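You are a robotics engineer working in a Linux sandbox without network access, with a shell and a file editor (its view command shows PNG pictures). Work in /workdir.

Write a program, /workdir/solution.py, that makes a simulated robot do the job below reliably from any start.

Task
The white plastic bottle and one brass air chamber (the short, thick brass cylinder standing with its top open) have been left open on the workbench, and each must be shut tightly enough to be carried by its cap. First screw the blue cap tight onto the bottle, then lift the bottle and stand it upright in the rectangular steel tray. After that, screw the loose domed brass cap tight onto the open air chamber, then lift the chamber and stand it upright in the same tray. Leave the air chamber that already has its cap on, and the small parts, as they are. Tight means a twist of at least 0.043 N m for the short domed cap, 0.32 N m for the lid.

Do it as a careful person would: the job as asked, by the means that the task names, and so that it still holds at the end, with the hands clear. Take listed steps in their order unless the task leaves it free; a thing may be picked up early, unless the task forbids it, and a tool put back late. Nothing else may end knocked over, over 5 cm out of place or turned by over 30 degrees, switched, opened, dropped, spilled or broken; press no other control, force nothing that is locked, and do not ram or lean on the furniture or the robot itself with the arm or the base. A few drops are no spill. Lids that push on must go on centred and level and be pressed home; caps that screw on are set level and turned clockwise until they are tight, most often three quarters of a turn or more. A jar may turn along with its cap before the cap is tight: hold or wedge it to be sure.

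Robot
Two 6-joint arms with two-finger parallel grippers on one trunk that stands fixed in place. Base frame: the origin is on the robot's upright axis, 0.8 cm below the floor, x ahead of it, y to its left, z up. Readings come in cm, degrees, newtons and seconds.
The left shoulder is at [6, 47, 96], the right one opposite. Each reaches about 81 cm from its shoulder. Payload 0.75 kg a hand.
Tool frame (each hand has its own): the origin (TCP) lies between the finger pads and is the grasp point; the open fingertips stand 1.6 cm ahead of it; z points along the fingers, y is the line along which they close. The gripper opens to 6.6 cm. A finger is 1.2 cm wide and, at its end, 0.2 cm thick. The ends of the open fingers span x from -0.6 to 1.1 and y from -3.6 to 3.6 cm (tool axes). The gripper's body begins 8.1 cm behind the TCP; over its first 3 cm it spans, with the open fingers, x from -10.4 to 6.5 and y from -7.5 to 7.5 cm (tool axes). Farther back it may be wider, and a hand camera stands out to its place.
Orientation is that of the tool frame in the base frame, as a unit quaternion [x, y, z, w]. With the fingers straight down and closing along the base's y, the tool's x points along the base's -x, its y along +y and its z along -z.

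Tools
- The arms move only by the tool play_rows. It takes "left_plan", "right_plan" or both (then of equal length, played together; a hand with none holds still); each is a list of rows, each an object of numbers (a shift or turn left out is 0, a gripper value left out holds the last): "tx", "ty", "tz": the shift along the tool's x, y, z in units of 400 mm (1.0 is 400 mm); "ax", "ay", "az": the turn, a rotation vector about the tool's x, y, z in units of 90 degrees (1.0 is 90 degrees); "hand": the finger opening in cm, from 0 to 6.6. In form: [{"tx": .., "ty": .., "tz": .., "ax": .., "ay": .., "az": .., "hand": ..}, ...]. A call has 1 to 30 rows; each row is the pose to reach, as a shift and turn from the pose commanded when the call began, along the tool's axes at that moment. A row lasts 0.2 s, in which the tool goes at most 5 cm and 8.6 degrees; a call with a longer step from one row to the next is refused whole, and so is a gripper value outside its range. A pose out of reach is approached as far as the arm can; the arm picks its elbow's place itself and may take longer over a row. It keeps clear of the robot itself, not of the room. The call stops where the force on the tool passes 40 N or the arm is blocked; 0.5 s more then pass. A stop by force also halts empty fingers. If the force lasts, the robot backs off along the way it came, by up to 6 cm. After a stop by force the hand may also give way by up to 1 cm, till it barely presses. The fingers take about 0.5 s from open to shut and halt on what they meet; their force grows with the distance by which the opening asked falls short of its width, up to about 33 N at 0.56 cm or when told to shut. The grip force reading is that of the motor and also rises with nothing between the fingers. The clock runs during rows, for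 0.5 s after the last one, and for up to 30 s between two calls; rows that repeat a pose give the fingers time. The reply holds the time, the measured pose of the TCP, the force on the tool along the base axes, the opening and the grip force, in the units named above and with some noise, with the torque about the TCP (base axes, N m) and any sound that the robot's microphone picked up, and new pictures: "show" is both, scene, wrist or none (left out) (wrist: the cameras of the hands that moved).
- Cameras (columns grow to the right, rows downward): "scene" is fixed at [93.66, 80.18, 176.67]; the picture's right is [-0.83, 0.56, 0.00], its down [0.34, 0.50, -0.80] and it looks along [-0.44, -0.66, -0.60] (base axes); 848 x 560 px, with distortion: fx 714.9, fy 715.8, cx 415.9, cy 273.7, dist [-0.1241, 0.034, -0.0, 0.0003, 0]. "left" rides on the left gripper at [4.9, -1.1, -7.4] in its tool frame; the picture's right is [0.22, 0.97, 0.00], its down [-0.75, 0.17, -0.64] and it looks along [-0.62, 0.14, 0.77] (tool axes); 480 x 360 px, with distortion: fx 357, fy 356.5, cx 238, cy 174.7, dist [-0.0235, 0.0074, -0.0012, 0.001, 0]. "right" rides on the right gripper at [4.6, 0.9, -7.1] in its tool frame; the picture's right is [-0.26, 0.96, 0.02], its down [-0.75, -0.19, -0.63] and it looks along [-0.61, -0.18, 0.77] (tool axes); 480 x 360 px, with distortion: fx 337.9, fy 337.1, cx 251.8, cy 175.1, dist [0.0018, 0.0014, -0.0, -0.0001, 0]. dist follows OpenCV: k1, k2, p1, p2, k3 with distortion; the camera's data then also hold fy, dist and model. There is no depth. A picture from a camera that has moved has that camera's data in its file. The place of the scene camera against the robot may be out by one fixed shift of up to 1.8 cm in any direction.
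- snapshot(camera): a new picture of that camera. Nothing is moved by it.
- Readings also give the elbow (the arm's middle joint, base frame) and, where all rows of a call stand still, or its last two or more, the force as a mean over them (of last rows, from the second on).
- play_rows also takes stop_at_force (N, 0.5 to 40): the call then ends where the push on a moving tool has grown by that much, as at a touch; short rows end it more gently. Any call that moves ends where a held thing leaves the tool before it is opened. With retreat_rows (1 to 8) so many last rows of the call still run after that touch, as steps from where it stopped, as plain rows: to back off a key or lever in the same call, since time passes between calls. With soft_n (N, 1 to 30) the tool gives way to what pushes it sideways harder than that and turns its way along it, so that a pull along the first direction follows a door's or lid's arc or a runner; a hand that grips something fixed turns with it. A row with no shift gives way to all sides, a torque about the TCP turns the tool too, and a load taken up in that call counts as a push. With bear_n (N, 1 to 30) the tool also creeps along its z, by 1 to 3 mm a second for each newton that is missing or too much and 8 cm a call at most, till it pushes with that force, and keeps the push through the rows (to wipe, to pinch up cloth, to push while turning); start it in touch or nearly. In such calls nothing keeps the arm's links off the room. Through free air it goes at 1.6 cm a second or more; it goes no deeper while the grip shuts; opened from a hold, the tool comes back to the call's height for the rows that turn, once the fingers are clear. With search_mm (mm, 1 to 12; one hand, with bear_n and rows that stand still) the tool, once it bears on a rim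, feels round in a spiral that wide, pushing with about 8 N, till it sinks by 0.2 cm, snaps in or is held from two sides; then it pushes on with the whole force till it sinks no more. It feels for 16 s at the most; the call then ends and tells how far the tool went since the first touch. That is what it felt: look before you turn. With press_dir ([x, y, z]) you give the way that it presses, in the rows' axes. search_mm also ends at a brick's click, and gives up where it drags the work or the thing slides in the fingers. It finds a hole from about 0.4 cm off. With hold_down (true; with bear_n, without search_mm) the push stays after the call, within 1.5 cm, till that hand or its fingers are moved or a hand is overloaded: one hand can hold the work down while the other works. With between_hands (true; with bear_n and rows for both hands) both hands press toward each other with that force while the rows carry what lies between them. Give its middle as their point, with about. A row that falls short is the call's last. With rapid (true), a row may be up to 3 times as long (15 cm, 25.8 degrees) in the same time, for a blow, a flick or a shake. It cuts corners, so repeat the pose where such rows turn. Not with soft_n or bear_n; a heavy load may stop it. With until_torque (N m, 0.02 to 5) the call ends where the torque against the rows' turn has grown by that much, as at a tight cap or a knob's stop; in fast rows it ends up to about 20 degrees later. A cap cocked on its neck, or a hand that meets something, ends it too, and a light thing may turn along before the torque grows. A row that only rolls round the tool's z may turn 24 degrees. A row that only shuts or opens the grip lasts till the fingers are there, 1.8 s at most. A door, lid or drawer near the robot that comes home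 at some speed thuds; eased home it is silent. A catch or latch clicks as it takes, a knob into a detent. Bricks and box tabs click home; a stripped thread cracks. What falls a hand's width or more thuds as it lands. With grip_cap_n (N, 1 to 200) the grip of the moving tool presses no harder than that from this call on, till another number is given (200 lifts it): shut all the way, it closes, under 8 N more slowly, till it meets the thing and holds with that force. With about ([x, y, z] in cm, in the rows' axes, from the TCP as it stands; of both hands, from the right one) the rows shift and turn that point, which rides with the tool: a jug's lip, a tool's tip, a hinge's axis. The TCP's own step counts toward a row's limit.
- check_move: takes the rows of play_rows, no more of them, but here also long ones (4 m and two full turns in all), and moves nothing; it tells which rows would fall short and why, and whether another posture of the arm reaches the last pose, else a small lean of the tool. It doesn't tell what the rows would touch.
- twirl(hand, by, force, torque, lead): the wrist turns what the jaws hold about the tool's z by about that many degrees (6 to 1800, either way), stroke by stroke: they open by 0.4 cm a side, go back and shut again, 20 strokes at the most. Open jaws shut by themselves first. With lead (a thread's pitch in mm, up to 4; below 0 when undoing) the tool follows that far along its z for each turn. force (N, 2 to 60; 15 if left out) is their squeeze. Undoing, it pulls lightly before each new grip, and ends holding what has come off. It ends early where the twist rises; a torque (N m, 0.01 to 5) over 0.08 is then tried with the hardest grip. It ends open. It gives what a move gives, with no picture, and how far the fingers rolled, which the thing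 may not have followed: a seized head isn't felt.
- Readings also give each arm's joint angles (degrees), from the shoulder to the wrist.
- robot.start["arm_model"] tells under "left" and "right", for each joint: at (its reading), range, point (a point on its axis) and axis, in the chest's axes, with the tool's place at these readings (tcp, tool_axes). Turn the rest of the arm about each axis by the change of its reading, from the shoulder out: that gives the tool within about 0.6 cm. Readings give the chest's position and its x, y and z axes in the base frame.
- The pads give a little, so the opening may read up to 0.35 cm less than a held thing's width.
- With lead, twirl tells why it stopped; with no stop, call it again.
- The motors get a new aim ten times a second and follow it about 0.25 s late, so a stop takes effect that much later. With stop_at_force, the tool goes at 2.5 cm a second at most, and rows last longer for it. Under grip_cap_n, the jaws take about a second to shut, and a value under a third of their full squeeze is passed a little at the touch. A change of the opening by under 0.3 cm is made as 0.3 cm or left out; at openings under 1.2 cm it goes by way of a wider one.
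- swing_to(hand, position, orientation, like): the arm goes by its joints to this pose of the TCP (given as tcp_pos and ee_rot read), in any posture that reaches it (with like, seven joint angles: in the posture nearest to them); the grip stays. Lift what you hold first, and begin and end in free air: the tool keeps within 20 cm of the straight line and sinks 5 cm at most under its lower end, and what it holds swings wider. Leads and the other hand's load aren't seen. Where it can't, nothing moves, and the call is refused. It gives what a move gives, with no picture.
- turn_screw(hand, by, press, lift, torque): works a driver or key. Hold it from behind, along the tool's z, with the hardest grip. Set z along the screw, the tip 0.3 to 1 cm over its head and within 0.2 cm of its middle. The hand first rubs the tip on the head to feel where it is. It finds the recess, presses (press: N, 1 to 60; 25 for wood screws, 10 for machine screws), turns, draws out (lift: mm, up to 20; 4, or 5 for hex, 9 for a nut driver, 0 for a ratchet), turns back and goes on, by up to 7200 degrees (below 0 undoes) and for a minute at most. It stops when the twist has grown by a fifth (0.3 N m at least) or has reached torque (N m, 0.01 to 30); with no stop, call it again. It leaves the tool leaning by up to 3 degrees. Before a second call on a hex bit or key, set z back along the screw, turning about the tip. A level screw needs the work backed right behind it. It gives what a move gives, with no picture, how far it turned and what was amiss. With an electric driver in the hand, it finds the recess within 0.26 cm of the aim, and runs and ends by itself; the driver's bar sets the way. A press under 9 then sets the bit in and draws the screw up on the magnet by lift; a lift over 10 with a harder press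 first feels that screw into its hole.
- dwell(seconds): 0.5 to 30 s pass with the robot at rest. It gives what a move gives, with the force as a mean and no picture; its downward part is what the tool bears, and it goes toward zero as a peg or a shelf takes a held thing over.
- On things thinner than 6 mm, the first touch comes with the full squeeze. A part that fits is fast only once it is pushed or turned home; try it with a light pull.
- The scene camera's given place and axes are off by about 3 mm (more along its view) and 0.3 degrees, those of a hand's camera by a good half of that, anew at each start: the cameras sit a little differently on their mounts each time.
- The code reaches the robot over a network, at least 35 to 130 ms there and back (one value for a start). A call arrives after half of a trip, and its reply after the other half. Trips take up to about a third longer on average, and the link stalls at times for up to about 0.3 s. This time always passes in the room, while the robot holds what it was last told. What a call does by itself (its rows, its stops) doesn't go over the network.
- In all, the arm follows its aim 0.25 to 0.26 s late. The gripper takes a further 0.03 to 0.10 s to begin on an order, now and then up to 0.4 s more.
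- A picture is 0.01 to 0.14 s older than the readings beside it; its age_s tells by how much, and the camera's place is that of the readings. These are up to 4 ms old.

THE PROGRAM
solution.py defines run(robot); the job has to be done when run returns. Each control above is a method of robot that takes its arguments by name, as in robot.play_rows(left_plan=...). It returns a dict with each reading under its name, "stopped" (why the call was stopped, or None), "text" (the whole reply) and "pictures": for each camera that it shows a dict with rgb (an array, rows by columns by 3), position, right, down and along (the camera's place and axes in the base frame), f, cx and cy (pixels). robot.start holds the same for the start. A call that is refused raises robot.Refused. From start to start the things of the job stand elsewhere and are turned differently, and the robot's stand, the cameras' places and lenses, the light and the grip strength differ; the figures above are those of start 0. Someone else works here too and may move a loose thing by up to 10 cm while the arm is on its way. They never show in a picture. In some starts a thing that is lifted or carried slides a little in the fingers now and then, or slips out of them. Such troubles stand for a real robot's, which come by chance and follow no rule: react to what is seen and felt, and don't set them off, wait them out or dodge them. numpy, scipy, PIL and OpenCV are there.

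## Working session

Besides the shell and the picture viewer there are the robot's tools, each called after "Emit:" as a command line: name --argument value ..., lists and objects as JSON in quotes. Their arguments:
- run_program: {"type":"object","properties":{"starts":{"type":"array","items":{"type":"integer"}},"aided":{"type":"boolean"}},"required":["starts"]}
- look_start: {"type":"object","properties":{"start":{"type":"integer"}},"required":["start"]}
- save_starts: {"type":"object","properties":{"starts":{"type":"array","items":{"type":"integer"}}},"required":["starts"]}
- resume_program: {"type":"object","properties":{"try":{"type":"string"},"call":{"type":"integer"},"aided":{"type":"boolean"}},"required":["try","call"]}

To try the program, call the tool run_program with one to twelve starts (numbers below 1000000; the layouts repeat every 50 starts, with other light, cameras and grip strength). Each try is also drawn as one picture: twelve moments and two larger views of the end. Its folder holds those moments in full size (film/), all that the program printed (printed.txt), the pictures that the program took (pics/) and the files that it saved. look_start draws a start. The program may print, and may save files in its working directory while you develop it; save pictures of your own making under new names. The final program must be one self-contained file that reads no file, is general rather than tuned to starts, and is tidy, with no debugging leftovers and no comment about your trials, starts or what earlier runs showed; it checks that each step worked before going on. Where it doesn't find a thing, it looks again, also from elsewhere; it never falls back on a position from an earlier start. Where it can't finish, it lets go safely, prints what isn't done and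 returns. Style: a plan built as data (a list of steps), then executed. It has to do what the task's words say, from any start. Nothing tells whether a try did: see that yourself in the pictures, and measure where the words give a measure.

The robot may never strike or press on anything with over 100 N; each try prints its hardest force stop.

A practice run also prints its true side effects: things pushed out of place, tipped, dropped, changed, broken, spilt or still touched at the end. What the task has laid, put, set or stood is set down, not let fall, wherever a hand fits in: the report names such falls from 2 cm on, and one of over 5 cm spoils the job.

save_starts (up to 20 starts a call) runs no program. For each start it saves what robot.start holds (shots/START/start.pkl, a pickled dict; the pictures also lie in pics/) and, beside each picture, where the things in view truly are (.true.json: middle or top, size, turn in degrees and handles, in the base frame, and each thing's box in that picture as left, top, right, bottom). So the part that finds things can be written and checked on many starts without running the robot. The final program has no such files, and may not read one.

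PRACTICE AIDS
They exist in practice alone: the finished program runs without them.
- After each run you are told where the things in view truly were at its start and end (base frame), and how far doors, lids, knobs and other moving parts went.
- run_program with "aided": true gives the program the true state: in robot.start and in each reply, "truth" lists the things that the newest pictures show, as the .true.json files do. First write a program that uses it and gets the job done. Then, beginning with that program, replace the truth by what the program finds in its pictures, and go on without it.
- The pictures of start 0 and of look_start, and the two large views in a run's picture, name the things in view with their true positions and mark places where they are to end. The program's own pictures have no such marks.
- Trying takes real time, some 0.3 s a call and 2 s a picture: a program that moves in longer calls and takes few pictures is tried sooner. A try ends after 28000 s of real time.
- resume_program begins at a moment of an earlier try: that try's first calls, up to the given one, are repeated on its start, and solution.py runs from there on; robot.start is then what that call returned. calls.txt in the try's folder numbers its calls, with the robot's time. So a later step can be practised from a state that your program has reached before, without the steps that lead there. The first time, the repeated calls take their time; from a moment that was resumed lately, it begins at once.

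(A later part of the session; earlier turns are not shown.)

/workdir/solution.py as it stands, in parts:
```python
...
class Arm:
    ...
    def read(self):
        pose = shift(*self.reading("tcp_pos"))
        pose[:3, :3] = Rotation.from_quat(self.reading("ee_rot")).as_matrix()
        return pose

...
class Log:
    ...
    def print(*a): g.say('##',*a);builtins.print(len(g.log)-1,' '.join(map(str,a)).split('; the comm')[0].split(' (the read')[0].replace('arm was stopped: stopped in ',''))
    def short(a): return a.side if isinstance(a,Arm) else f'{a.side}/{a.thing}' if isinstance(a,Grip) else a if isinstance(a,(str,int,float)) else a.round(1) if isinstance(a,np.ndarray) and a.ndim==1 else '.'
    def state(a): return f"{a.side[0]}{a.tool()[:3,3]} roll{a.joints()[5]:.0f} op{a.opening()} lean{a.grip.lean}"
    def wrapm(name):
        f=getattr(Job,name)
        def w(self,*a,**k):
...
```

View /workdir/runs/046_start1003/film.png

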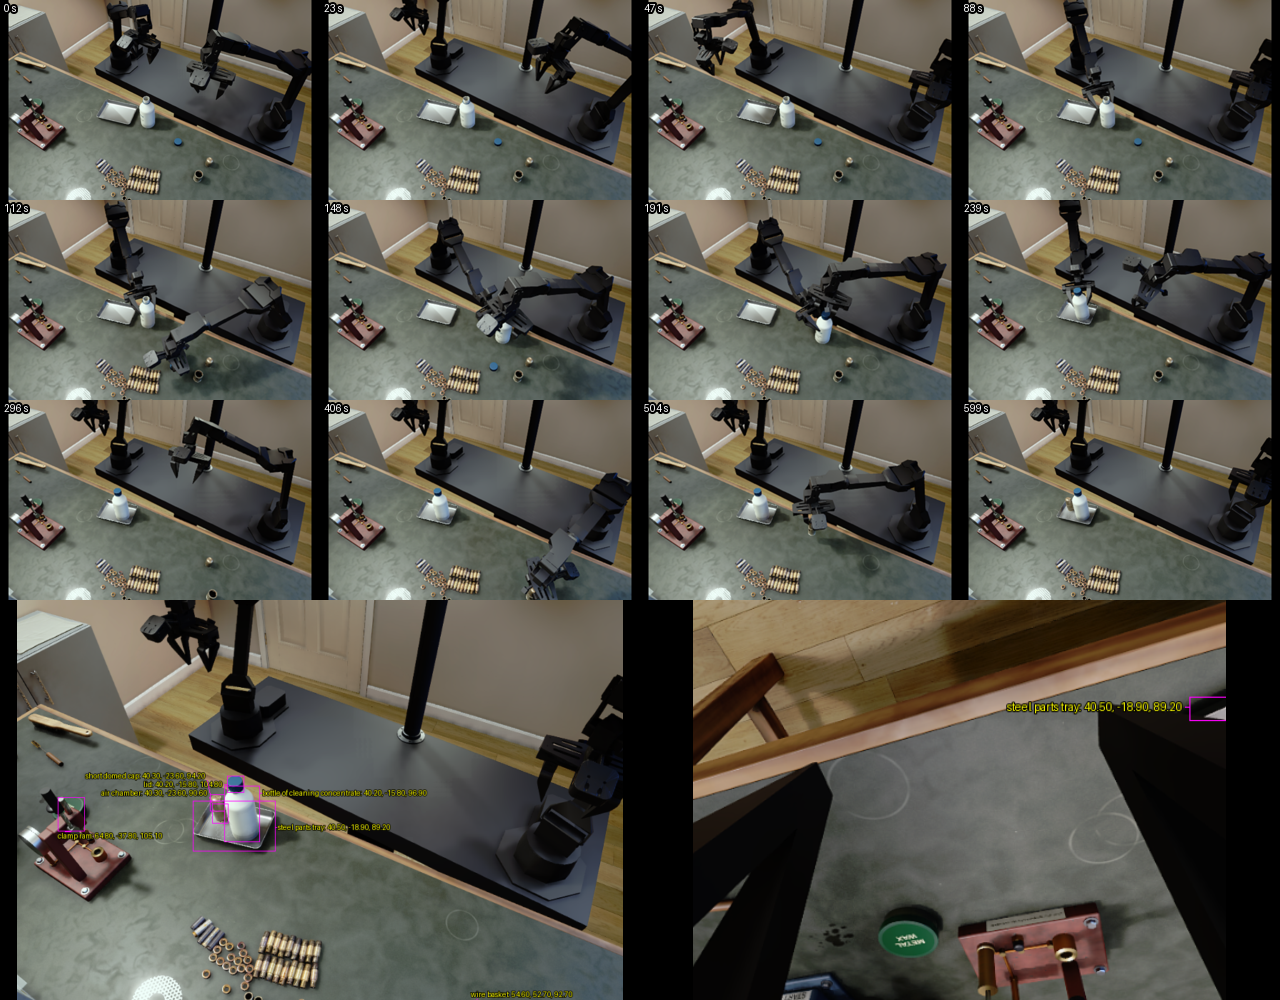

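```bash
cd /workdir && cat src/*.py > solution.py && awk 'length>120' solution.py; python - <<'E'
import ast,re,collections
s=open('/workdir/solution.py').read();t=ast.parse(s)
words=collections.Counter(re.findall(r'[A-Za-z_]\w*',s))
names=[n.name for n in ast.walk(t) if isinstance(n,(ast.FunctionDef,ast.ClassDef))]+[x.id for n in t.body if isinstance(n,ast.Assign) for g in n.targets for x in ast.walk(g) if isinstance(x,ast.Name)]+[(a.asname or a.name) for n in t.body if isinstance(n,(ast.Import,ast.ImportFrom)) for a in n.names]
used=collections.Counter([n.id for n in ast.walk(t) if isinstance(n,ast.Name) and isinstance(n.ctx,ast.Load)]+[n.attr for n in ast.walk(t) if isinstance(n,ast.Attribute)])
print('unused',[n for n in names if not used[n] and not n.startswith('__')])
for f in ast.walk(t):
    if isinstance(f,ast.FunctionDef):
        st={n.id for n in ast.walk(f) if isinstance(n,ast.Name) and isinstance(n.ctx,ast.Store)}|{a.arg for a in f.args.args}
        ld={n.id for n in ast.walk(f) if isinstance(n,ast.Name) and isinstance(n.ctx,ast.Load)}
        if st-ld-{'_','self'}: print(f.name,st-ld-{'_','self'})
E
grep -n -i -E "truth|pickle|open\(|trial|debug|start [0-9]|\brun[s]? " solution.py; grep -n "print(" solution.py; grep -n -E "\s+$" solution.py | head -3; wc solution.py; md5sum solution.py; cp solution.py final_v1.py
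```

```text
unused ['run']
1511:                print(f"the {name} is tight at {max(twists):.2f} N m")
1596:                    print(f"while taking the hands away: {failure}")
1692:            print(failure)
1696:    print("not done: " + "; ".join(stage.aim for stage in stages_left(job) or PLAN[-1:]))
 1696  9838 85050 solution.py
0c01a37ef44c001a5f21e604fb13e0f5  solution.py
```

Emit:
run_program --starts '[36,37,38,39,40]'

```text
start 36: the program ran to its end; ended at 553 s after 343 calls; force stops 0; side effects: none; picture: runs/047_start36/film.png
truly, at the start (base frame, cm): bottle of cleaning concentrate middle [29.5, -9.4, 96.3], turned 154.0 degrees; parts tray top [33.3, -24.5, 88.3], turned -6.0 degrees; air chamber middle [44.7, 20.7, 90.0], turned 49.0 degrees; lid middle [36.3, 14.0, 88.7], turned -93.0 degrees; steel parts tray middle [33.3, -24.5, 89.0], turned -6.0 degrees; short domed cap middle [40.1, 28.8, 89.9], turned -93.0 degrees; threaded pipe nipple middle [53.1, 12.9, 88.5], turned -80.0 degrees; threaded pipe nipple middle [53.5, 11.7, 88.5], turned -80.0 degrees; threaded pipe nipple middle [54.1, 10.5, 88.5], turned -80.0 degrees; threaded pipe nipple middle [54.3, 9.1, 88.5], turned -84.0 degrees; threaded pipe nipple middle [54.3, 7.7, 88.5], turned -84.0 degrees; knurled ring nut middle [54.6, -5.0, 88.3], turned -139.0 degrees; threaded pipe nipple middle [54.8, 6.5, 88.5], turned -82.0 degrees; threaded pipe nipple middle [54.9, 5.2, 88.5], turned -83.0 degrees; threaded pipe nipple middle [55.1, 3.9, 88.5], turned -82.0 degrees; threaded pipe nipple middle [55.8, 2.8, 88.5], turned -83.0 degrees
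truly, at the end (base frame, cm): bottle of cleaning concentrate middle [36.8, -24.9, 96.7], turned 134.0 degrees; parts tray top [33.3, -24.5, 88.3], turned -6.0 degrees; air chamber middle [28.4, -25.8, 90.4], turned -178.0 degrees; lid middle [36.8, -24.9, 104.7], turned 112.0 degrees; short domed cap middle [28.4, -25.8, 94.0], turned -176.0 degrees; steel parts tray middle [33.3, -24.5, 89.0], turned -6.0 degrees; clamp ram middle [55.6, -40.1, 104.9], slid to 0.0 (shut 0.0, open 3.2); hand pump middle [54.1, -50.0, 100.2], slid to -0.0 (shut 0.0, open 4.0); clamp lever middle [57.7, -38.0, 108.9], turned to 0.0 degrees (shut 0.0, open 90.0); sealing pad middle [55.6, -40.1, 98.2], slid to -0.0 (shut 0.0, open 1.3); vent button middle [53.3, -45.5, 91.1], slid to -0.0 (shut 0.0, open 0.4); lid of the wax tin middle [48.6, -58.8, 89.9], turned -93.0 degrees; tin of wax middle [48.6, -58.8, 89.0], turned -93.0 degrees; parts scale tare button middle [32.8, 73.7, 89.8], slid to -0.0 (shut 0.0, open 0.2); gauge needle middle [61.0, -48.1, 98.2], turned to -0.0 degrees (shut 0.0, open 275.0); wire basket middle [57.5, 50.9, 92.6], turned -93.0 degrees
truly, parts that move: sealing pad slides from 0 (shut) to 13 (open) mm: -0 at the start, -0 to -0 on the way, -0 at the end; parts scale tare button slides from 0 (shut) to 2 (open) mm: -0 at the start, -0 to -0 on the way, -0 at the end; vent button slides from 0 (shut) to 4 (open) mm: -0 at the start, -0 to -0 on the way, -0 at the end; cleaner timer turns from 0 (shut) to 270 (open) degrees: 0 at the start, 0 to 0 on the way, 0 at the end; clamp lever turns from 0 (shut) to 90 (open) degrees: 0 at the start, 0 to 0 on the way, 0 at the end; clamp ram slides from 0 (shut) to 32 (open) mm: 0 at the start, 0 to 0 on the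 way, 0 at the end; hand pump slides from 0 (shut) to 40 (open) mm: -0 at the start, -0 to -0 on the way, -0 at the end; gauge needle turns from 0 (shut) to 275 (open) degrees: -0 at the start, -0 to -0 on the way, -0 at the end
the blue cap is tight at 0.60 N m
the domed cap is tight at 0.25 N m

start 37: the program ran to its end; ended at 522 s after 307 calls; force stops 0; side effects: none; picture: runs/047_start37/film.png
truly, at the start (base frame, cm): bottle of cleaning concentrate middle [36.9, 2.0, 96.0], turned 45.0 degrees; parts tray top [49.9, -16.0, 88.0], turned 110.0 degrees; air chamber middle [44.9, 22.2, 89.7], turned 120.0 degrees; lid middle [37.6, 15.7, 88.4], turned -85.0 degrees; short domed cap middle [39.2, 31.0, 89.5], turned -85.0 degrees; threaded pipe nipple middle [54.3, 17.0, 88.2], turned -71.0 degrees; threaded pipe nipple middle [55.0, 15.9, 88.2], turned -72.0 degrees; threaded pipe nipple middle [55.6, 14.8, 88.2], turned -72.0 degrees; hand pump middle [64.2, -45.1, 99.9], slid to -0.0 (shut 0.0, open 4.0); threaded pipe nipple middle [56.1, 13.4, 88.2], turned -75.0 degrees; clamp ram middle [64.3, -35.1, 104.6], slid to 0.0 (shut 0.0, open 3.2); threaded pipe nipple middle [56.3, 12.1, 88.2], turned -76.0 degrees; threaded pipe nipple middle [58.3, 19.1, 88.2], turned -67.0 degrees; threaded pipe nipple middle [57.0, 11.0, 88.2], turned -74.0 degrees; clamp lever middle [66.1, -32.6, 108.6], turned to 0.0 degrees (shut 0.0, open 90.0); threaded pipe nipple middle [57.3, 9.7, 88.2], turned -75.0 degrees
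truly, at the end (base frame, cm): bottle of cleaning concentrate middle [49.6, -12.6, 96.4], turned 24.0 degrees; parts tray top [49.9, -16.0, 88.0], turned 110.0 degrees; air chamber middle [49.7, -20.6, 90.1], turned -99.0 degrees; short domed cap middle [49.7, -20.6, 93.7], turned -162.0 degrees; parts scale tare button middle [25.7, 74.4, 89.5], slid to -0.0 (shut 0.0, open 0.2); lid middle [49.6, -12.6, 104.3], turned 108.0 degrees; wire basket middle [53.3, 55.3, 92.2], turned -85.0 degrees; clamp ram middle [64.3, -35.1, 104.6], slid to 0.0 (shut 0.0, open 3.2)
truly, parts that move: hand pump slides from 0 (shut) to 40 (open) mm: -0 at the start, -0 to -0 on the way, -0 at the end; clamp ram slides from 0 (shut) to 32 (open) mm: 0 at the start, 0 to 0 on the way, 0 at the end; clamp lever turns from 0 (shut) to 90 (open) degrees: 0 at the start, 0 to 0 on the way, 0 at the end; sealing pad slides from 0 (shut) to 13 (open) mm: -0 at the start, -0 to -0 on the way, -0 at the end; vent button slides from 0 (shut) to 4 (open) mm: -0 at the start, -0 to -0 on the way, -0 at the end; parts scale tare button slides from 0 (shut) to 2 (open) mm: -0 at the start, -0 to -0 on the way, -0 at the end; gauge needle turns from 0 (shut) to 275 (open) degrees: -0 at the start, -0 to -0 on the way, -0 at the end; cleaner timer turns from 0 (shut) to 270 (open) degrees: 0 at the start, 0 to 0 on the way, 0 at the end
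the blue cap is tight at 0.58 N m
the domed cap is tight at 0.16 N m

start 38: the program ran to its end; ended at 503 s after 308 calls; force stops 0; side effects: none; picture: runs/047_start38/film.png
truly, at the start (base frame, cm): bottle of cleaning concentrate middle [32.1, 6.5, 97.1], turned 55.0 degrees; parts tray top [46.4, -24.9, 89.1], turned -32.0 degrees; air chamber middle [44.6, 20.6, 90.8], turned 156.0 degrees; lid middle [37.0, 15.1, 89.5], turned -87.0 degrees; short domed cap middle [39.2, 30.2, 90.7], turned -87.0 degrees; threaded pipe nipple middle [53.7, 15.7, 89.3], turned -74.0 degrees; threaded pipe nipple middle [54.3, 14.5, 89.3], turned -74.0 degrees; threaded pipe nipple middle [55.0, 13.4, 89.3], turned -74.0 degrees; steel parts tray middle [46.4, -24.9, 89.8], turned -32.0 degrees; threaded pipe nipple middle [55.3, 12.0, 89.3], turned -78.0 degrees; threaded pipe nipple middle [55.5, 10.7, 89.3], turned -78.0 degrees; threaded pipe nipple middle [56.1, 9.5, 89.3], turned -77.0 degrees; threaded pipe nipple middle [57.8, 17.5, 89.3], turned -70.0 degrees; threaded pipe nipple middle [56.4, 8.2, 89.3], turned -77.0 degrees; threaded pipe nipple middle [56.6, 7.0, 89.3], turned -77.0 degrees; threaded pipe nipple middle [58.7, 16.3, 89.3], turned -78.0 degrees
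truly, at the end (base frame, cm): bottle of cleaning concentrate middle [49.6, -26.0, 97.5], turned 12.0 degrees; parts tray top [46.4, -24.9, 89.1], turned -32.0 degrees; air chamber middle [41.9, -24.2, 91.2], turned -60.0 degrees; lid middle [49.6, -26.0, 105.4], turned 145.0 degrees; short domed cap middle [41.9, -24.2, 94.8], turned -160.0 degrees; steel parts tray middle [46.4, -24.9, 89.8], turned -32.0 degrees; clamp ram middle [61.5, -36.8, 105.7], slid to 0.0 (shut 0.0, open 3.2); hand pump middle [61.0, -46.8, 101.0], slid to -0.0 (shut 0.0, open 4.0); clamp lever middle [63.4, -34.4, 109.7], turned to 0.0 degrees (shut 0.0, open 90.0); sealing pad middle [61.5, -36.8, 99.0], slid to -0.0 (shut 0.0, open 1.3)
truly, parts that move: clamp ram slides from 0 (shut) to 32 (open) mm: 0 at the start, 0 to 0 on the way, 0 at the end; clamp lever turns from 0 (shut) to 90 (open) degrees: 0 at the start, 0 to 0 on the way, 0 at the end; sealing pad slides from 0 (shut) to 13 (open) mm: -0 at the start, -0 to -0 on the way, -0 at the end; cleaner timer turns from 0 (shut) to 270 (open) degrees: 0 at the start, 0 to 0 on the way, 0 at the end; hand pump slides from 0 (shut) to 40 (open) mm: -0 at the start, -0 to -0 on the way, -0 at the end; vent button slides from 0 (shut) to 4 (open) mm: -0 at the start, -0 to -0 on the way, -0 at the end; gauge needle turns from 0 (shut) to 275 (open) degrees: -0 at the start, -0 to -0 on the way, -0 at the end
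the blue cap is tight at 0.55 N m
the domed cap is tight at 0.26 N m

start 39: the program ran to its end; ended at 563 s after 363 calls; force stops 0; side effects: none; picture: runs/047_start39/film.png
truly, at the start (base frame, cm): bottle of cleaning concentrate middle [42.7, 13.5, 95.8], turned -107.0 degrees; parts tray top [34.0, -14.1, 87.8], turned -60.0 degrees; air chamber middle [41.0, 31.1, 89.5], turned -141.0 degrees; lid middle [35.0, 17.7, 88.2], turned -85.0 degrees; short domed cap middle [36.7, 32.9, 89.3], turned -85.0 degrees; threaded pipe nipple middle [51.7, 18.9, 88.0], turned -72.0 degrees; threaded pipe nipple middle [52.3, 17.8, 88.0], turned -72.0 degrees; threaded pipe nipple middle [53.0, 16.7, 88.0], turned -72.0 degrees; hand pump middle [61.2, -43.3, 99.7], slid to -0.0 (shut 0.0, open 4.0); threaded pipe nipple middle [53.4, 15.3, 88.0], turned -76.0 degrees; threaded pipe nipple middle [53.6, 14.0, 88.0], turned -76.0 degrees; clamp ram middle [61.4, -33.2, 104.4], slid to 0.0 (shut 0.0, open 3.2); threaded pipe nipple middle [54.3, 12.9, 88.0], turned -75.0 degrees; threaded pipe nipple middle [55.7, 20.9, 88.0], turned -68.0 degrees; threaded pipe nipple middle [54.6, 11.6, 88.0], turned -75.0 degrees; threaded pipe nipple middle [54.9, 10.3, 88.0], turned -75.0 degrees
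truly, at the end (base frame, cm): bottle of cleaning concentrate middle [33.0, -11.3, 96.2], turned -112.0 degrees; parts tray top [34.0, -14.1, 87.8], turned -60.0 degrees; air chamber middle [34.4, -18.7, 89.9], turned -12.0 degrees; short domed cap middle [34.4, -18.7, 93.4], turned -167.0 degrees; lid middle [33.0, -11.3, 104.1], turned 89.0 degrees; steel parts tray middle [34.0, -14.1, 88.5], turned -60.0 degrees; clamp ram middle [61.4, -33.2, 104.4], slid to 0.0 (shut 0.0, open 3.2); hand pump middle [61.2, -43.3, 99.7], slid to -0.0 (shut 0.0, open 4.0); wire basket middle [50.9, 57.2, 92.0], turned -85.0 degrees; clamp lever middle [63.2, -30.8, 108.4], turned to 0.0 degrees (shut 0.0, open 90.0); parts scale tare button middle [23.3, 76.5, 89.3], slid to -0.0 (shut 0.0, open 0.2); sealing pad middle [61.4, -33.2, 97.7], slid to -0.0 (shut 0.0, open 1.3); lid of the wax tin middle [57.0, -52.6, 89.3], turned -85.0 degrees
truly, parts that move: hand pump slides from 0 (shut) to 40 (open) mm: -0 at the start, -0 to -0 on the way, -0 at the end; clamp ram slides from 0 (shut) to 32 (open) mm: 0 at the start, 0 to 0 on the way, 0 at the end; clamp lever turns from 0 (shut) to 90 (open) degrees: 0 at the start, 0 to 0 on the way, 0 at the end; sealing pad slides from 0 (shut) to 13 (open) mm: -0 at the start, -0 to -0 on the way, -0 at the end; vent button slides from 0 (shut) to 4 (open) mm: -0 at the start, -0 to -0 on the way, -0 at the end; gauge needle turns from 0 (shut) to 275 (open) degrees: -0 at the start, -0 to -0 on the way, -0 at the end; parts scale tare button slides from 0 (shut) to 2 (open) mm: -0 at the start, -0 to -0 on the way, -0 at the end; cleaner timer turns from 0 (shut) to 270 (open) degrees: 0 at the start, 0 to 0 on the way, 0 at the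 end
the blue cap is tight at 0.64 N m
the domed cap is tight at 0.23 N m

start 40: the program ran to its end; ended at 608 s after 374 calls; force stops 0; side effects: none; picture: runs/047_start40/film.png
truly, at the start (base frame, cm): bottle of cleaning concentrate middle [50.2, 4.5, 97.2], turned 134.0 degrees; parts tray top [51.1, -23.8, 89.2], turned -62.0 degrees; air chamber middle [46.3, 25.8, 90.9], turned 26.0 degrees; lid middle [41.3, 15.7, 89.6], turned -84.0 degrees; short domed cap middle [42.6, 31.0, 90.8], turned -84.0 degrees; steel parts tray middle [51.1, -23.8, 89.9], turned -62.0 degrees; threaded pipe nipple middle [58.0, 17.3, 89.4], turned -70.0 degrees; threaded pipe nipple middle [58.6, 16.2, 89.4], turned -71.0 degrees; threaded pipe nipple middle [59.3, 15.1, 89.4], turned -71.0 degrees; threaded pipe nipple middle [59.8, 13.8, 89.4], turned -74.0 degrees; threaded pipe nipple middle [60.0, 12.5, 89.4], turned -75.0 degrees; threaded pipe nipple middle [60.7, 11.3, 89.4], turned -73.0 degrees; threaded pipe nipple middle [61.1, 10.1, 89.4], turned -74.0 degrees; threaded pipe nipple middle [61.4, 8.8, 89.4], turned -73.0 degrees
truly, at the end (base frame, cm): bottle of cleaning concentrate middle [53.5, -26.5, 97.6], turned 103.0 degrees; parts tray top [51.1, -23.8, 89.2], turned -62.0 degrees; air chamber middle [47.2, -20.1, 91.3], turned 139.0 degrees; lid middle [53.5, -26.5, 105.6], turned 121.0 degrees; short domed cap middle [47.2, -20.1, 94.9], turned 175.0 degrees; parts scale tare button middle [28.2, 74.2, 90.7], slid to -0.0 (shut 0.0, open 0.2); steel parts tray middle [51.1, -23.8, 89.9], turned -62.0 degrees; wire basket middle [56.2, 55.6, 93.5], turned -84.0 degrees
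truly, parts that move: parts scale tare button slides from 0 (shut) to 2 (open) mm: -0 at the start, -0 to -0 on the way, -0 at the end; cleaner timer turns from 0 (shut) to 270 (open) degrees: 0 at the start, 0 to 0 on the way, 0 at the end; clamp ram slides from 0 (shut) to 32 (open) mm: 0 at the start, 0 to 0 on the way, 0 at the end; clamp lever turns from 0 (shut) to 90 (open) degrees: 0 at the start, 0 to 0 on the way, 0 at the end; sealing pad slides from 0 (shut) to 13 (open) mm: -0 at the start, -0 to -0 on the way, -0 at the end; hand pump slides from 0 (shut) to 40 (open) mm: -0 at the start, -0 to -0 on the way, -0 at the end; vent button slides from 0 (shut) to 4 (open) mm: -0 at the start, -0 to -0 on the way, -0 at the end; gauge needle turns from 0 (shut) to 275 (open) degrees: -0 at the start, -0 to -0 on the way, -0 at the end
the bottle slipped out of the right hand
the blue cap is tight at 0.53 N m
the domed cap is tight at 0.26 N m
```

View /workdir/runs/047_start40/film.png

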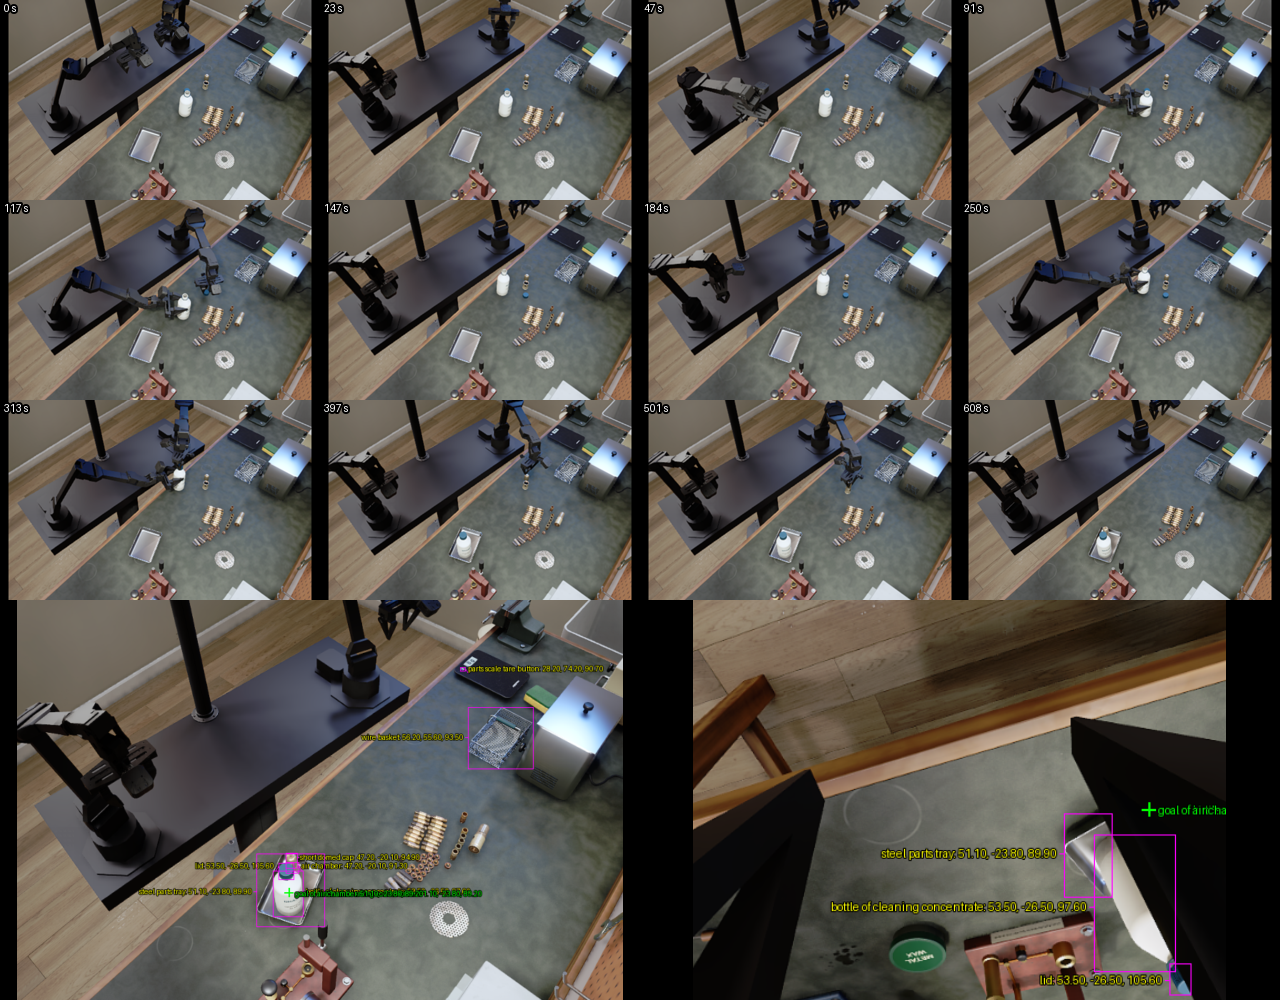

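Emit:
run_program --starts '[41,42,43,44,45]'

```text
start 41: the program ran to its end; ended at 607 s after 382 calls; force stops 0; side effects: none; picture: runs/048_start41/film.png
truly, at the start (base frame, cm): bottle of cleaning concentrate middle [29.6, 6.8, 96.5], turned 110.0 degrees; parts tray top [39.0, -11.5, 88.5], turned 3.0 degrees; air chamber middle [46.7, 19.8, 90.2], turned 33.0 degrees; lid middle [38.3, 16.6, 88.9], turned -89.0 degrees; short domed cap middle [41.2, 31.6, 90.1], turned -89.0 degrees; hand pump middle [59.9, -46.2, 100.5], slid to -0.0 (shut 0.0, open 4.0); clamp ram middle [60.8, -36.2, 105.1], slid to 0.0 (shut 0.0, open 3.2); clamp lever middle [62.8, -33.9, 109.2], turned to 0.0 degrees (shut 0.0, open 90.0); lid of the wax tin middle [55.0, -55.2, 90.1], turned -89.0 degrees; threaded pipe nipple middle [55.1, 16.5, 88.8], turned -76.0 degrees; sealing pad middle [60.8, -36.2, 98.4], slid to -0.0 (shut 0.0, open 1.3); threaded pipe nipple middle [55.6, 15.3, 88.8], turned -76.0 degrees; tin of wax middle [55.0, -55.2, 89.2], turned -89.0 degrees; threaded pipe nipple middle [56.2, 14.2, 88.8], turned -76.0 degrees; vent button middle [58.9, -41.7, 91.4], slid to -0.0 (shut 0.0, open 0.4); threaded pipe nipple middle [56.6, 12.8, 88.8], turned -80.0 degrees
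truly, at the end (base frame, cm): bottle of cleaning concentrate middle [42.3, -11.0, 96.9], turned 87.0 degrees; parts tray top [39.0, -11.5, 88.5], turned 3.0 degrees; air chamber middle [34.4, -13.2, 90.6], turned 177.0 degrees; short domed cap middle [34.4, -13.2, 94.2], turned -175.0 degrees; lid middle [42.3, -11.0, 104.9], turned 122.0 degrees; clamp ram middle [60.8, -36.2, 105.1], slid to 0.0 (shut 0.0, open 3.2); hand pump middle [59.9, -46.2, 100.5], slid to -0.0 (shut 0.0, open 4.0); clamp lever middle [62.8, -33.9, 109.2], turned to 0.0 degrees (shut 0.0, open 90.0); sealing pad middle [60.8, -36.2, 98.4], slid to -0.0 (shut 0.0, open 1.3); parts scale tare button middle [31.2, 76.0, 90.0], slid to -0.0 (shut 0.0, open 0.2); lid of the wax tin middle [55.0, -55.2, 90.1], turned -89.0 degrees; steel parts tray middle [39.0, -11.5, 89.2], turned 3.0 degrees; vent button middle [58.9, -41.7, 91.4], slid to -0.0 (shut 0.0, open 0.4)
truly, parts that move: hand pump slides from 0 (shut) to 40 (open) mm: -0 at the start, -0 to -0 on the way, -0 at the end; clamp ram slides from 0 (shut) to 32 (open) mm: 0 at the start, 0 to 0 on the way, 0 at the end; clamp lever turns from 0 (shut) to 90 (open) degrees: 0 at the start, 0 to 0 on the way, 0 at the end; sealing pad slides from 0 (shut) to 13 (open) mm: -0 at the start, -0 to -0 on the way, -0 at the end; vent button slides from 0 (shut) to 4 (open) mm: -0 at the start, -0 to -0 on the way, -0 at the end; gauge needle turns from 0 (shut) to 275 (open) degrees: -0 at the start, -0 to -0 on the way, -0 at the end; parts scale tare button slides from 0 (shut) to 2 (open) mm: -0 at the start, -0 to -0 on the way, -0 at the end; cleaner timer turns from 0 (shut) to 270 (open) degrees: 0 at the start, 0 to 0 on the way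, 0 at the end
the blue cap is tight at 0.63 N m
the air chamber is not seen where it should be
the domed cap is tight at 0.22 N m

start 42: the program ran to its end; ended at 537 s after 319 calls; force stops 0; side effects: none; picture: runs/048_start42/film.png
truly, at the start (base frame, cm): bottle of cleaning concentrate middle [39.6, 5.2, 96.1], turned 36.0 degrees; parts tray top [44.9, -11.7, 88.1], turned -55.0 degrees; air chamber middle [50.4, 18.3, 89.8], turned -14.0 degrees; lid middle [42.9, 15.8, 88.5], turned -94.0 degrees; short domed cap middle [46.8, 30.6, 89.6], turned -94.0 degrees; hand pump middle [59.8, -48.4, 100.0], slid to -0.0 (shut 0.0, open 4.0); clamp ram middle [61.4, -38.5, 104.7], slid to 0.0 (shut 0.0, open 3.2); clamp lever middle [63.6, -36.4, 108.7], turned to 0.0 degrees (shut 0.0, open 90.0); lid of the wax tin middle [54.2, -57.1, 89.6], turned -94.0 degrees; sealing pad middle [61.4, -38.5, 98.0], slid to -0.0 (shut 0.0, open 1.3); tin of wax middle [54.2, -57.1, 88.8], turned -94.0 degrees; vent button middle [59.1, -43.8, 90.9], slid to -0.0 (shut 0.0, open 0.4); gauge needle middle [66.7, -46.6, 97.9], turned to -0.0 degrees (shut 0.0, open 275.0); threaded pipe nipple middle [59.6, 14.5, 88.3], turned -80.0 degrees; threaded pipe nipple middle [60.0, 13.3, 88.3], turned -81.0 degrees; threaded pipe nipple middle [60.5, 12.1, 88.3], turned -80.0 degrees
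truly, at the end (base frame, cm): bottle of cleaning concentrate middle [43.8, -7.9, 96.5], turned 19.0 degrees; air chamber middle [46.3, -17.0, 90.2], turned 161.0 degrees; clamp ram middle [61.4, -38.5, 104.7], slid to 0.0 (shut 0.0, open 3.2); short domed cap middle [46.3, -17.0, 93.8], turned -139.0 degrees; hand pump middle [59.8, -48.4, 100.0], slid to -0.0 (shut 0.0, open 4.0); lid middle [43.8, -7.9, 104.4], turned 104.0 degrees; clamp lever middle [63.6, -36.4, 108.7], turned to 0.0 degrees (shut 0.0, open 90.0); sealing pad middle [61.4, -38.5, 98.0], slid to -0.0 (shut 0.0, open 1.3); lid of the wax tin middle [54.2, -57.1, 89.6], turned -94.0 degrees; vent button middle [59.1, -43.8, 90.9], slid to -0.0 (shut 0.0, open 0.4); tin of wax middle [54.2, -57.1, 88.8], turned -94.0 degrees
truly, parts that move: hand pump slides from 0 (shut) to 40 (open) mm: -0 at the start, -0 to -0 on the way, -0 at the end; clamp ram slides from 0 (shut) to 32 (open) mm: 0 at the start, 0 to 0 on the way, 0 at the end; clamp lever turns from 0 (shut) to 90 (open) degrees: 0 at the start, 0 to 0 on the way, 0 at the end; sealing pad slides from 0 (shut) to 13 (open) mm: -0 at the start, -0 to -0 on the way, -0 at the end; vent button slides from 0 (shut) to 4 (open) mm: -0 at the start, -0 to -0 on the way, -0 at the end; gauge needle turns from 0 (shut) to 275 (open) degrees: -0 at the start, -0 to -0 on the way, -0 at the end; cleaner timer turns from 0 (shut) to 270 (open) degrees: 0 at the start, 0 to 0 on the way, 0 at the end
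the blue cap is tight at 0.57 N m
the domed cap is tight at 0.22 N m

start 43: the program ran to its end; ended at 498 s after 301 calls; force stops 0; side effects: none; picture: runs/048_start43/film.png
truly, at the start (base frame, cm): bottle of cleaning concentrate middle [47.5, 10.5, 96.6], turned 121.0 degrees; parts tray top [48.6, -15.6, 88.6], turned -115.0 degrees; air chamber middle [46.6, 24.1, 90.3], turned 2.0 degrees; lid middle [39.8, 14.3, 89.0], turned -85.0 degrees; short domed cap middle [41.4, 29.6, 90.1], turned -85.0 degrees; threaded pipe nipple middle [56.5, 15.7, 88.8], turned -71.0 degrees; threaded pipe nipple middle [57.1, 14.5, 88.8], turned -72.0 degrees; threaded pipe nipple middle [57.8, 13.4, 88.8], turned -71.0 degrees; threaded pipe nipple middle [58.3, 12.1, 88.8], turned -75.0 degrees; threaded pipe nipple middle [58.5, 10.8, 88.8], turned -76.0 degrees; hand pump middle [66.6, -46.4, 100.5], slid to -0.0 (shut 0.0, open 4.0); threaded pipe nipple middle [59.2, 9.6, 88.8], turned -74.0 degrees; threaded pipe nipple middle [60.5, 17.7, 88.8], turned -67.0 degrees; threaded pipe nipple middle [59.5, 8.4, 88.8], turned -75.0 degrees; threaded pipe nipple middle [61.5, 16.5, 88.8], turned -75.0 degrees; threaded pipe nipple middle [59.8, 7.1, 88.8], turned -74.0 degrees
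truly, at the end (base frame, cm): bottle of cleaning concentrate middle [51.0, -13.0, 97.0], turned 85.0 degrees; parts tray top [48.6, -15.6, 88.6], turned -115.0 degrees; air chamber middle [45.0, -18.7, 90.7], turned 161.0 degrees; short domed cap middle [45.0, -18.7, 94.2], turned -139.0 degrees; parts scale tare button middle [27.7, 73.0, 90.1], slid to -0.0 (shut 0.0, open 0.2); lid middle [51.0, -13.0, 104.9], turned 128.0 degrees; wire basket middle [55.4, 54.0, 92.8], turned -85.0 degrees
truly, parts that move: hand pump slides from 0 (shut) to 40 (open) mm: -0 at the start, -0 to -0 on the way, -0 at the end; parts scale tare button slides from 0 (shut) to 2 (open) mm: -0 at the start, -0 to -0 on the way, -0 at the end; clamp lever turns from 0 (shut) to 90 (open) degrees: 0 at the start, 0 to 0 on the way, 0 at the end; sealing pad slides from 0 (shut) to 13 (open) mm: -0 at the start, -0 to -0 on the way, -0 at the end; vent button slides from 0 (shut) to 4 (open) mm: -0 at the start, -0 to -0 on the way, -0 at the end; cleaner timer turns from 0 (shut) to 270 (open) degrees: 0 at the start, 0 to 0 on the way, 0 at the end; gauge needle turns from 0 (shut) to 275 (open) degrees: -0 at the start, -0 to -0 on the way, -0 at the end; clamp ram slides from 0 (shut) to 32 (open) mm: 0 at the start, 0 to 0 on the way, 0 at the end
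the blue cap is tight at 0.65 N m
the domed cap is tight at 0.30 N m

start 44: the program ran to its end; ended at 507 s after 317 calls; force stops 0; side effects: none; picture: runs/048_start44/film.png
truly, at the start (base frame, cm): bottle of cleaning concentrate middle [38.4, 4.3, 96.7], turned -133.0 degrees; parts tray top [35.0, -23.9, 88.7], turned -11.0 degrees; air chamber middle [43.3, 28.6, 90.4], turned 126.0 degrees; lid middle [35.4, 19.4, 89.1], turned -90.0 degrees; steel parts tray middle [35.0, -23.9, 89.4], turned -11.0 degrees; short domed cap middle [38.3, 34.4, 90.3], turned -90.0 degrees; threaded pipe nipple middle [52.1, 19.2, 88.9], turned -77.0 degrees; threaded pipe nipple middle [52.6, 18.0, 88.9], turned -77.0 degrees; threaded pipe nipple middle [53.2, 16.9, 88.9], turned -77.0 degrees; threaded pipe nipple middle [53.6, 14.2, 88.9], turned -81.0 degrees; threaded pipe nipple middle [53.6, 15.5, 88.9], turned -81.0 degrees; threaded pipe nipple middle [54.2, 13.0, 88.9], turned -79.0 degrees; threaded pipe nipple middle [54.4, 11.7, 88.9], turned -80.0 degrees; threaded pipe nipple middle [54.6, 10.4, 88.9], turned -79.0 degrees; clamp lever middle [59.4, -31.3, 109.3], turned to 0.0 degrees (shut 0.0, open 90.0); threaded pipe nipple middle [55.3, 9.2, 88.9], turned -80.0 degrees
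truly, at the end (base frame, cm): bottle of cleaning concentrate middle [38.1, -24.1, 97.1], turned -160.0 degrees; parts tray top [35.0, -23.9, 88.7], turned -11.0 degrees; air chamber middle [29.8, -25.2, 90.8], turned -120.0 degrees; lid middle [38.1, -24.1, 105.1], turned 82.0 degrees; short domed cap middle [29.8, -25.2, 94.4], turned 170.0 degrees; steel parts tray middle [35.0, -23.9, 89.4], turned -11.0 degrees; hand pump middle [56.4, -43.5, 100.6], slid to -0.0 (shut 0.0, open 4.0); clamp ram middle [57.4, -33.5, 105.3], slid to 0.0 (shut 0.0, open 3.2); clamp lever middle [59.4, -31.3, 109.3], turned to 0.0 degrees (shut 0.0, open 90.0); lid of the wax tin middle [51.4, -52.5, 90.3], turned -90.0 degrees; sealing pad middle [57.4, -33.5, 98.6], slid to -0.0 (shut 0.0, open 1.3); tin of wax middle [51.4, -52.5, 89.4], turned -90.0 degrees; vent button middle [55.4, -39.0, 91.5], slid to -0.0 (shut 0.0, open 0.4)
truly, parts that move: clamp lever turns from 0 (shut) to 90 (open) degrees: 0 at the start, 0 to 0 on the way, 0 at the end; clamp ram slides from 0 (shut) to 32 (open) mm: 0 at the start, 0 to 0 on the way, 0 at the end; sealing pad slides from 0 (shut) to 13 (open) mm: -0 at the start, -0 to -0 on the way, -0 at the end; hand pump slides from 0 (shut) to 40 (open) mm: -0 at the start, -0 to -0 on the way, -0 at the end; vent button slides from 0 (shut) to 4 (open) mm: -0 at the start, -0 to -0 on the way, -0 at the end; gauge needle turns from 0 (shut) to 275 (open) degrees: -0 at the start, -0 to -0 on the way, -0 at the end
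the blue cap is tight at 0.51 N m
the domed cap is tight at 0.24 N m

start 45: the program ran to its end; ended at 533 s after 332 calls; force stops 0; side effects: none; picture: runs/048_start45/film.png
truly, at the start (base frame, cm): bottle of cleaning concentrate middle [38.8, 1.1, 95.7], turned 107.0 degrees; parts tray top [45.7, -20.9, 87.7], turned 156.0 degrees; air chamber middle [55.4, 21.1, 89.4], turned -125.0 degrees; lid middle [41.4, 12.6, 88.1], turned -96.0 degrees; short domed cap middle [45.9, 27.3, 89.3], turned -96.0 degrees; steel parts tray middle [45.7, -20.9, 88.4], turned 156.0 degrees; threaded pipe nipple middle [58.1, 10.7, 87.9], turned -82.0 degrees; threaded pipe nipple middle [58.5, 9.5, 87.9], turned -83.0 degrees; knurled ring nut middle [58.7, -6.8, 87.7], turned -118.0 degrees; threaded pipe nipple middle [59.0, 8.3, 87.9], turned -83.0 degrees; threaded pipe nipple middle [59.1, 6.8, 87.9], turned -86.0 degrees; threaded pipe nipple middle [59.1, 5.5, 87.9], turned -87.0 degrees; threaded pipe nipple middle [59.5, 4.3, 87.9], turned -85.0 degrees; threaded pipe nipple middle [59.7, 1.7, 87.9], turned -85.0 degrees; threaded pipe nipple middle [62.4, 12.0, 87.9], turned -78.0 degrees; threaded pipe nipple middle [60.3, 0.5, 87.9], turned -86.0 degrees
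truly, at the end (base frame, cm): bottle of cleaning concentrate middle [49.3, -21.9, 96.1], turned 80.0 degrees; parts tray top [45.7, -20.9, 87.7], turned 156.0 degrees; air chamber middle [41.1, -20.8, 89.8], turned 1.0 degrees; lid middle [49.3, -21.9, 104.0], turned 121.0 degrees; short domed cap middle [41.1, -20.8, 93.4], turned 178.0 degrees; clamp ram middle [58.0, -42.3, 104.3], slid to 0.0 (shut 0.0, open 3.2); clamp lever middle [60.2, -40.3, 108.3], turned to 0.0 degrees (shut 0.0, open 90.0); hand pump middle [56.0, -52.2, 99.6], slid to -0.0 (shut 0.0, open 4.0); sealing pad middle [58.0, -42.3, 97.6], slid to -0.0 (shut 0.0, open 1.3); vent button middle [55.4, -47.6, 90.5], slid to -0.0 (shut 0.0, open 0.4); steel parts tray middle [45.7, -20.9, 88.4], turned 156.0 degrees; lid of the wax tin middle [50.1, -60.6, 89.2], turned -96.0 degrees; tin of wax middle [50.1, -60.6, 88.4], turned -96.0 degrees; parts scale tare button middle [40.9, 72.5, 89.2], slid to -0.0 (shut 0.0, open 0.2)
truly, parts that move: clamp ram slides from 0 (shut) to 32 (open) mm: 0 at the start, 0 to 0 on the way, 0 at the end; clamp lever turns from 0 (shut) to 90 (open) degrees: 0 at the start, 0 to 0 on the way, 0 at the end; sealing pad slides from 0 (shut) to 13 (open) mm: -0 at the start, -0 to -0 on the way, -0 at the end; vent button slides from 0 (shut) to 4 (open) mm: -0 at the start, -0 to -0 on the way, -0 at the end; cleaner timer turns from 0 (shut) to 270 (open) degrees: 0 at the start, 0 to 0 on the way, 0 at the end; hand pump slides from 0 (shut) to 40 (open) mm: -0 at the start, -0 to -0 on the way, -0 at the end; gauge needle turns from 0 (shut) to 275 (open) degrees: -0 at the start, -0 to -0 on the way, -0 at the end; parts scale tare button slides from 0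 (shut) to 2 (open) mm: -0 at the start, -0 to -0 on the way, -0 at the end
the blue cap is tight at 0.63 N m
the domed cap is tight at 0.27 N m
```

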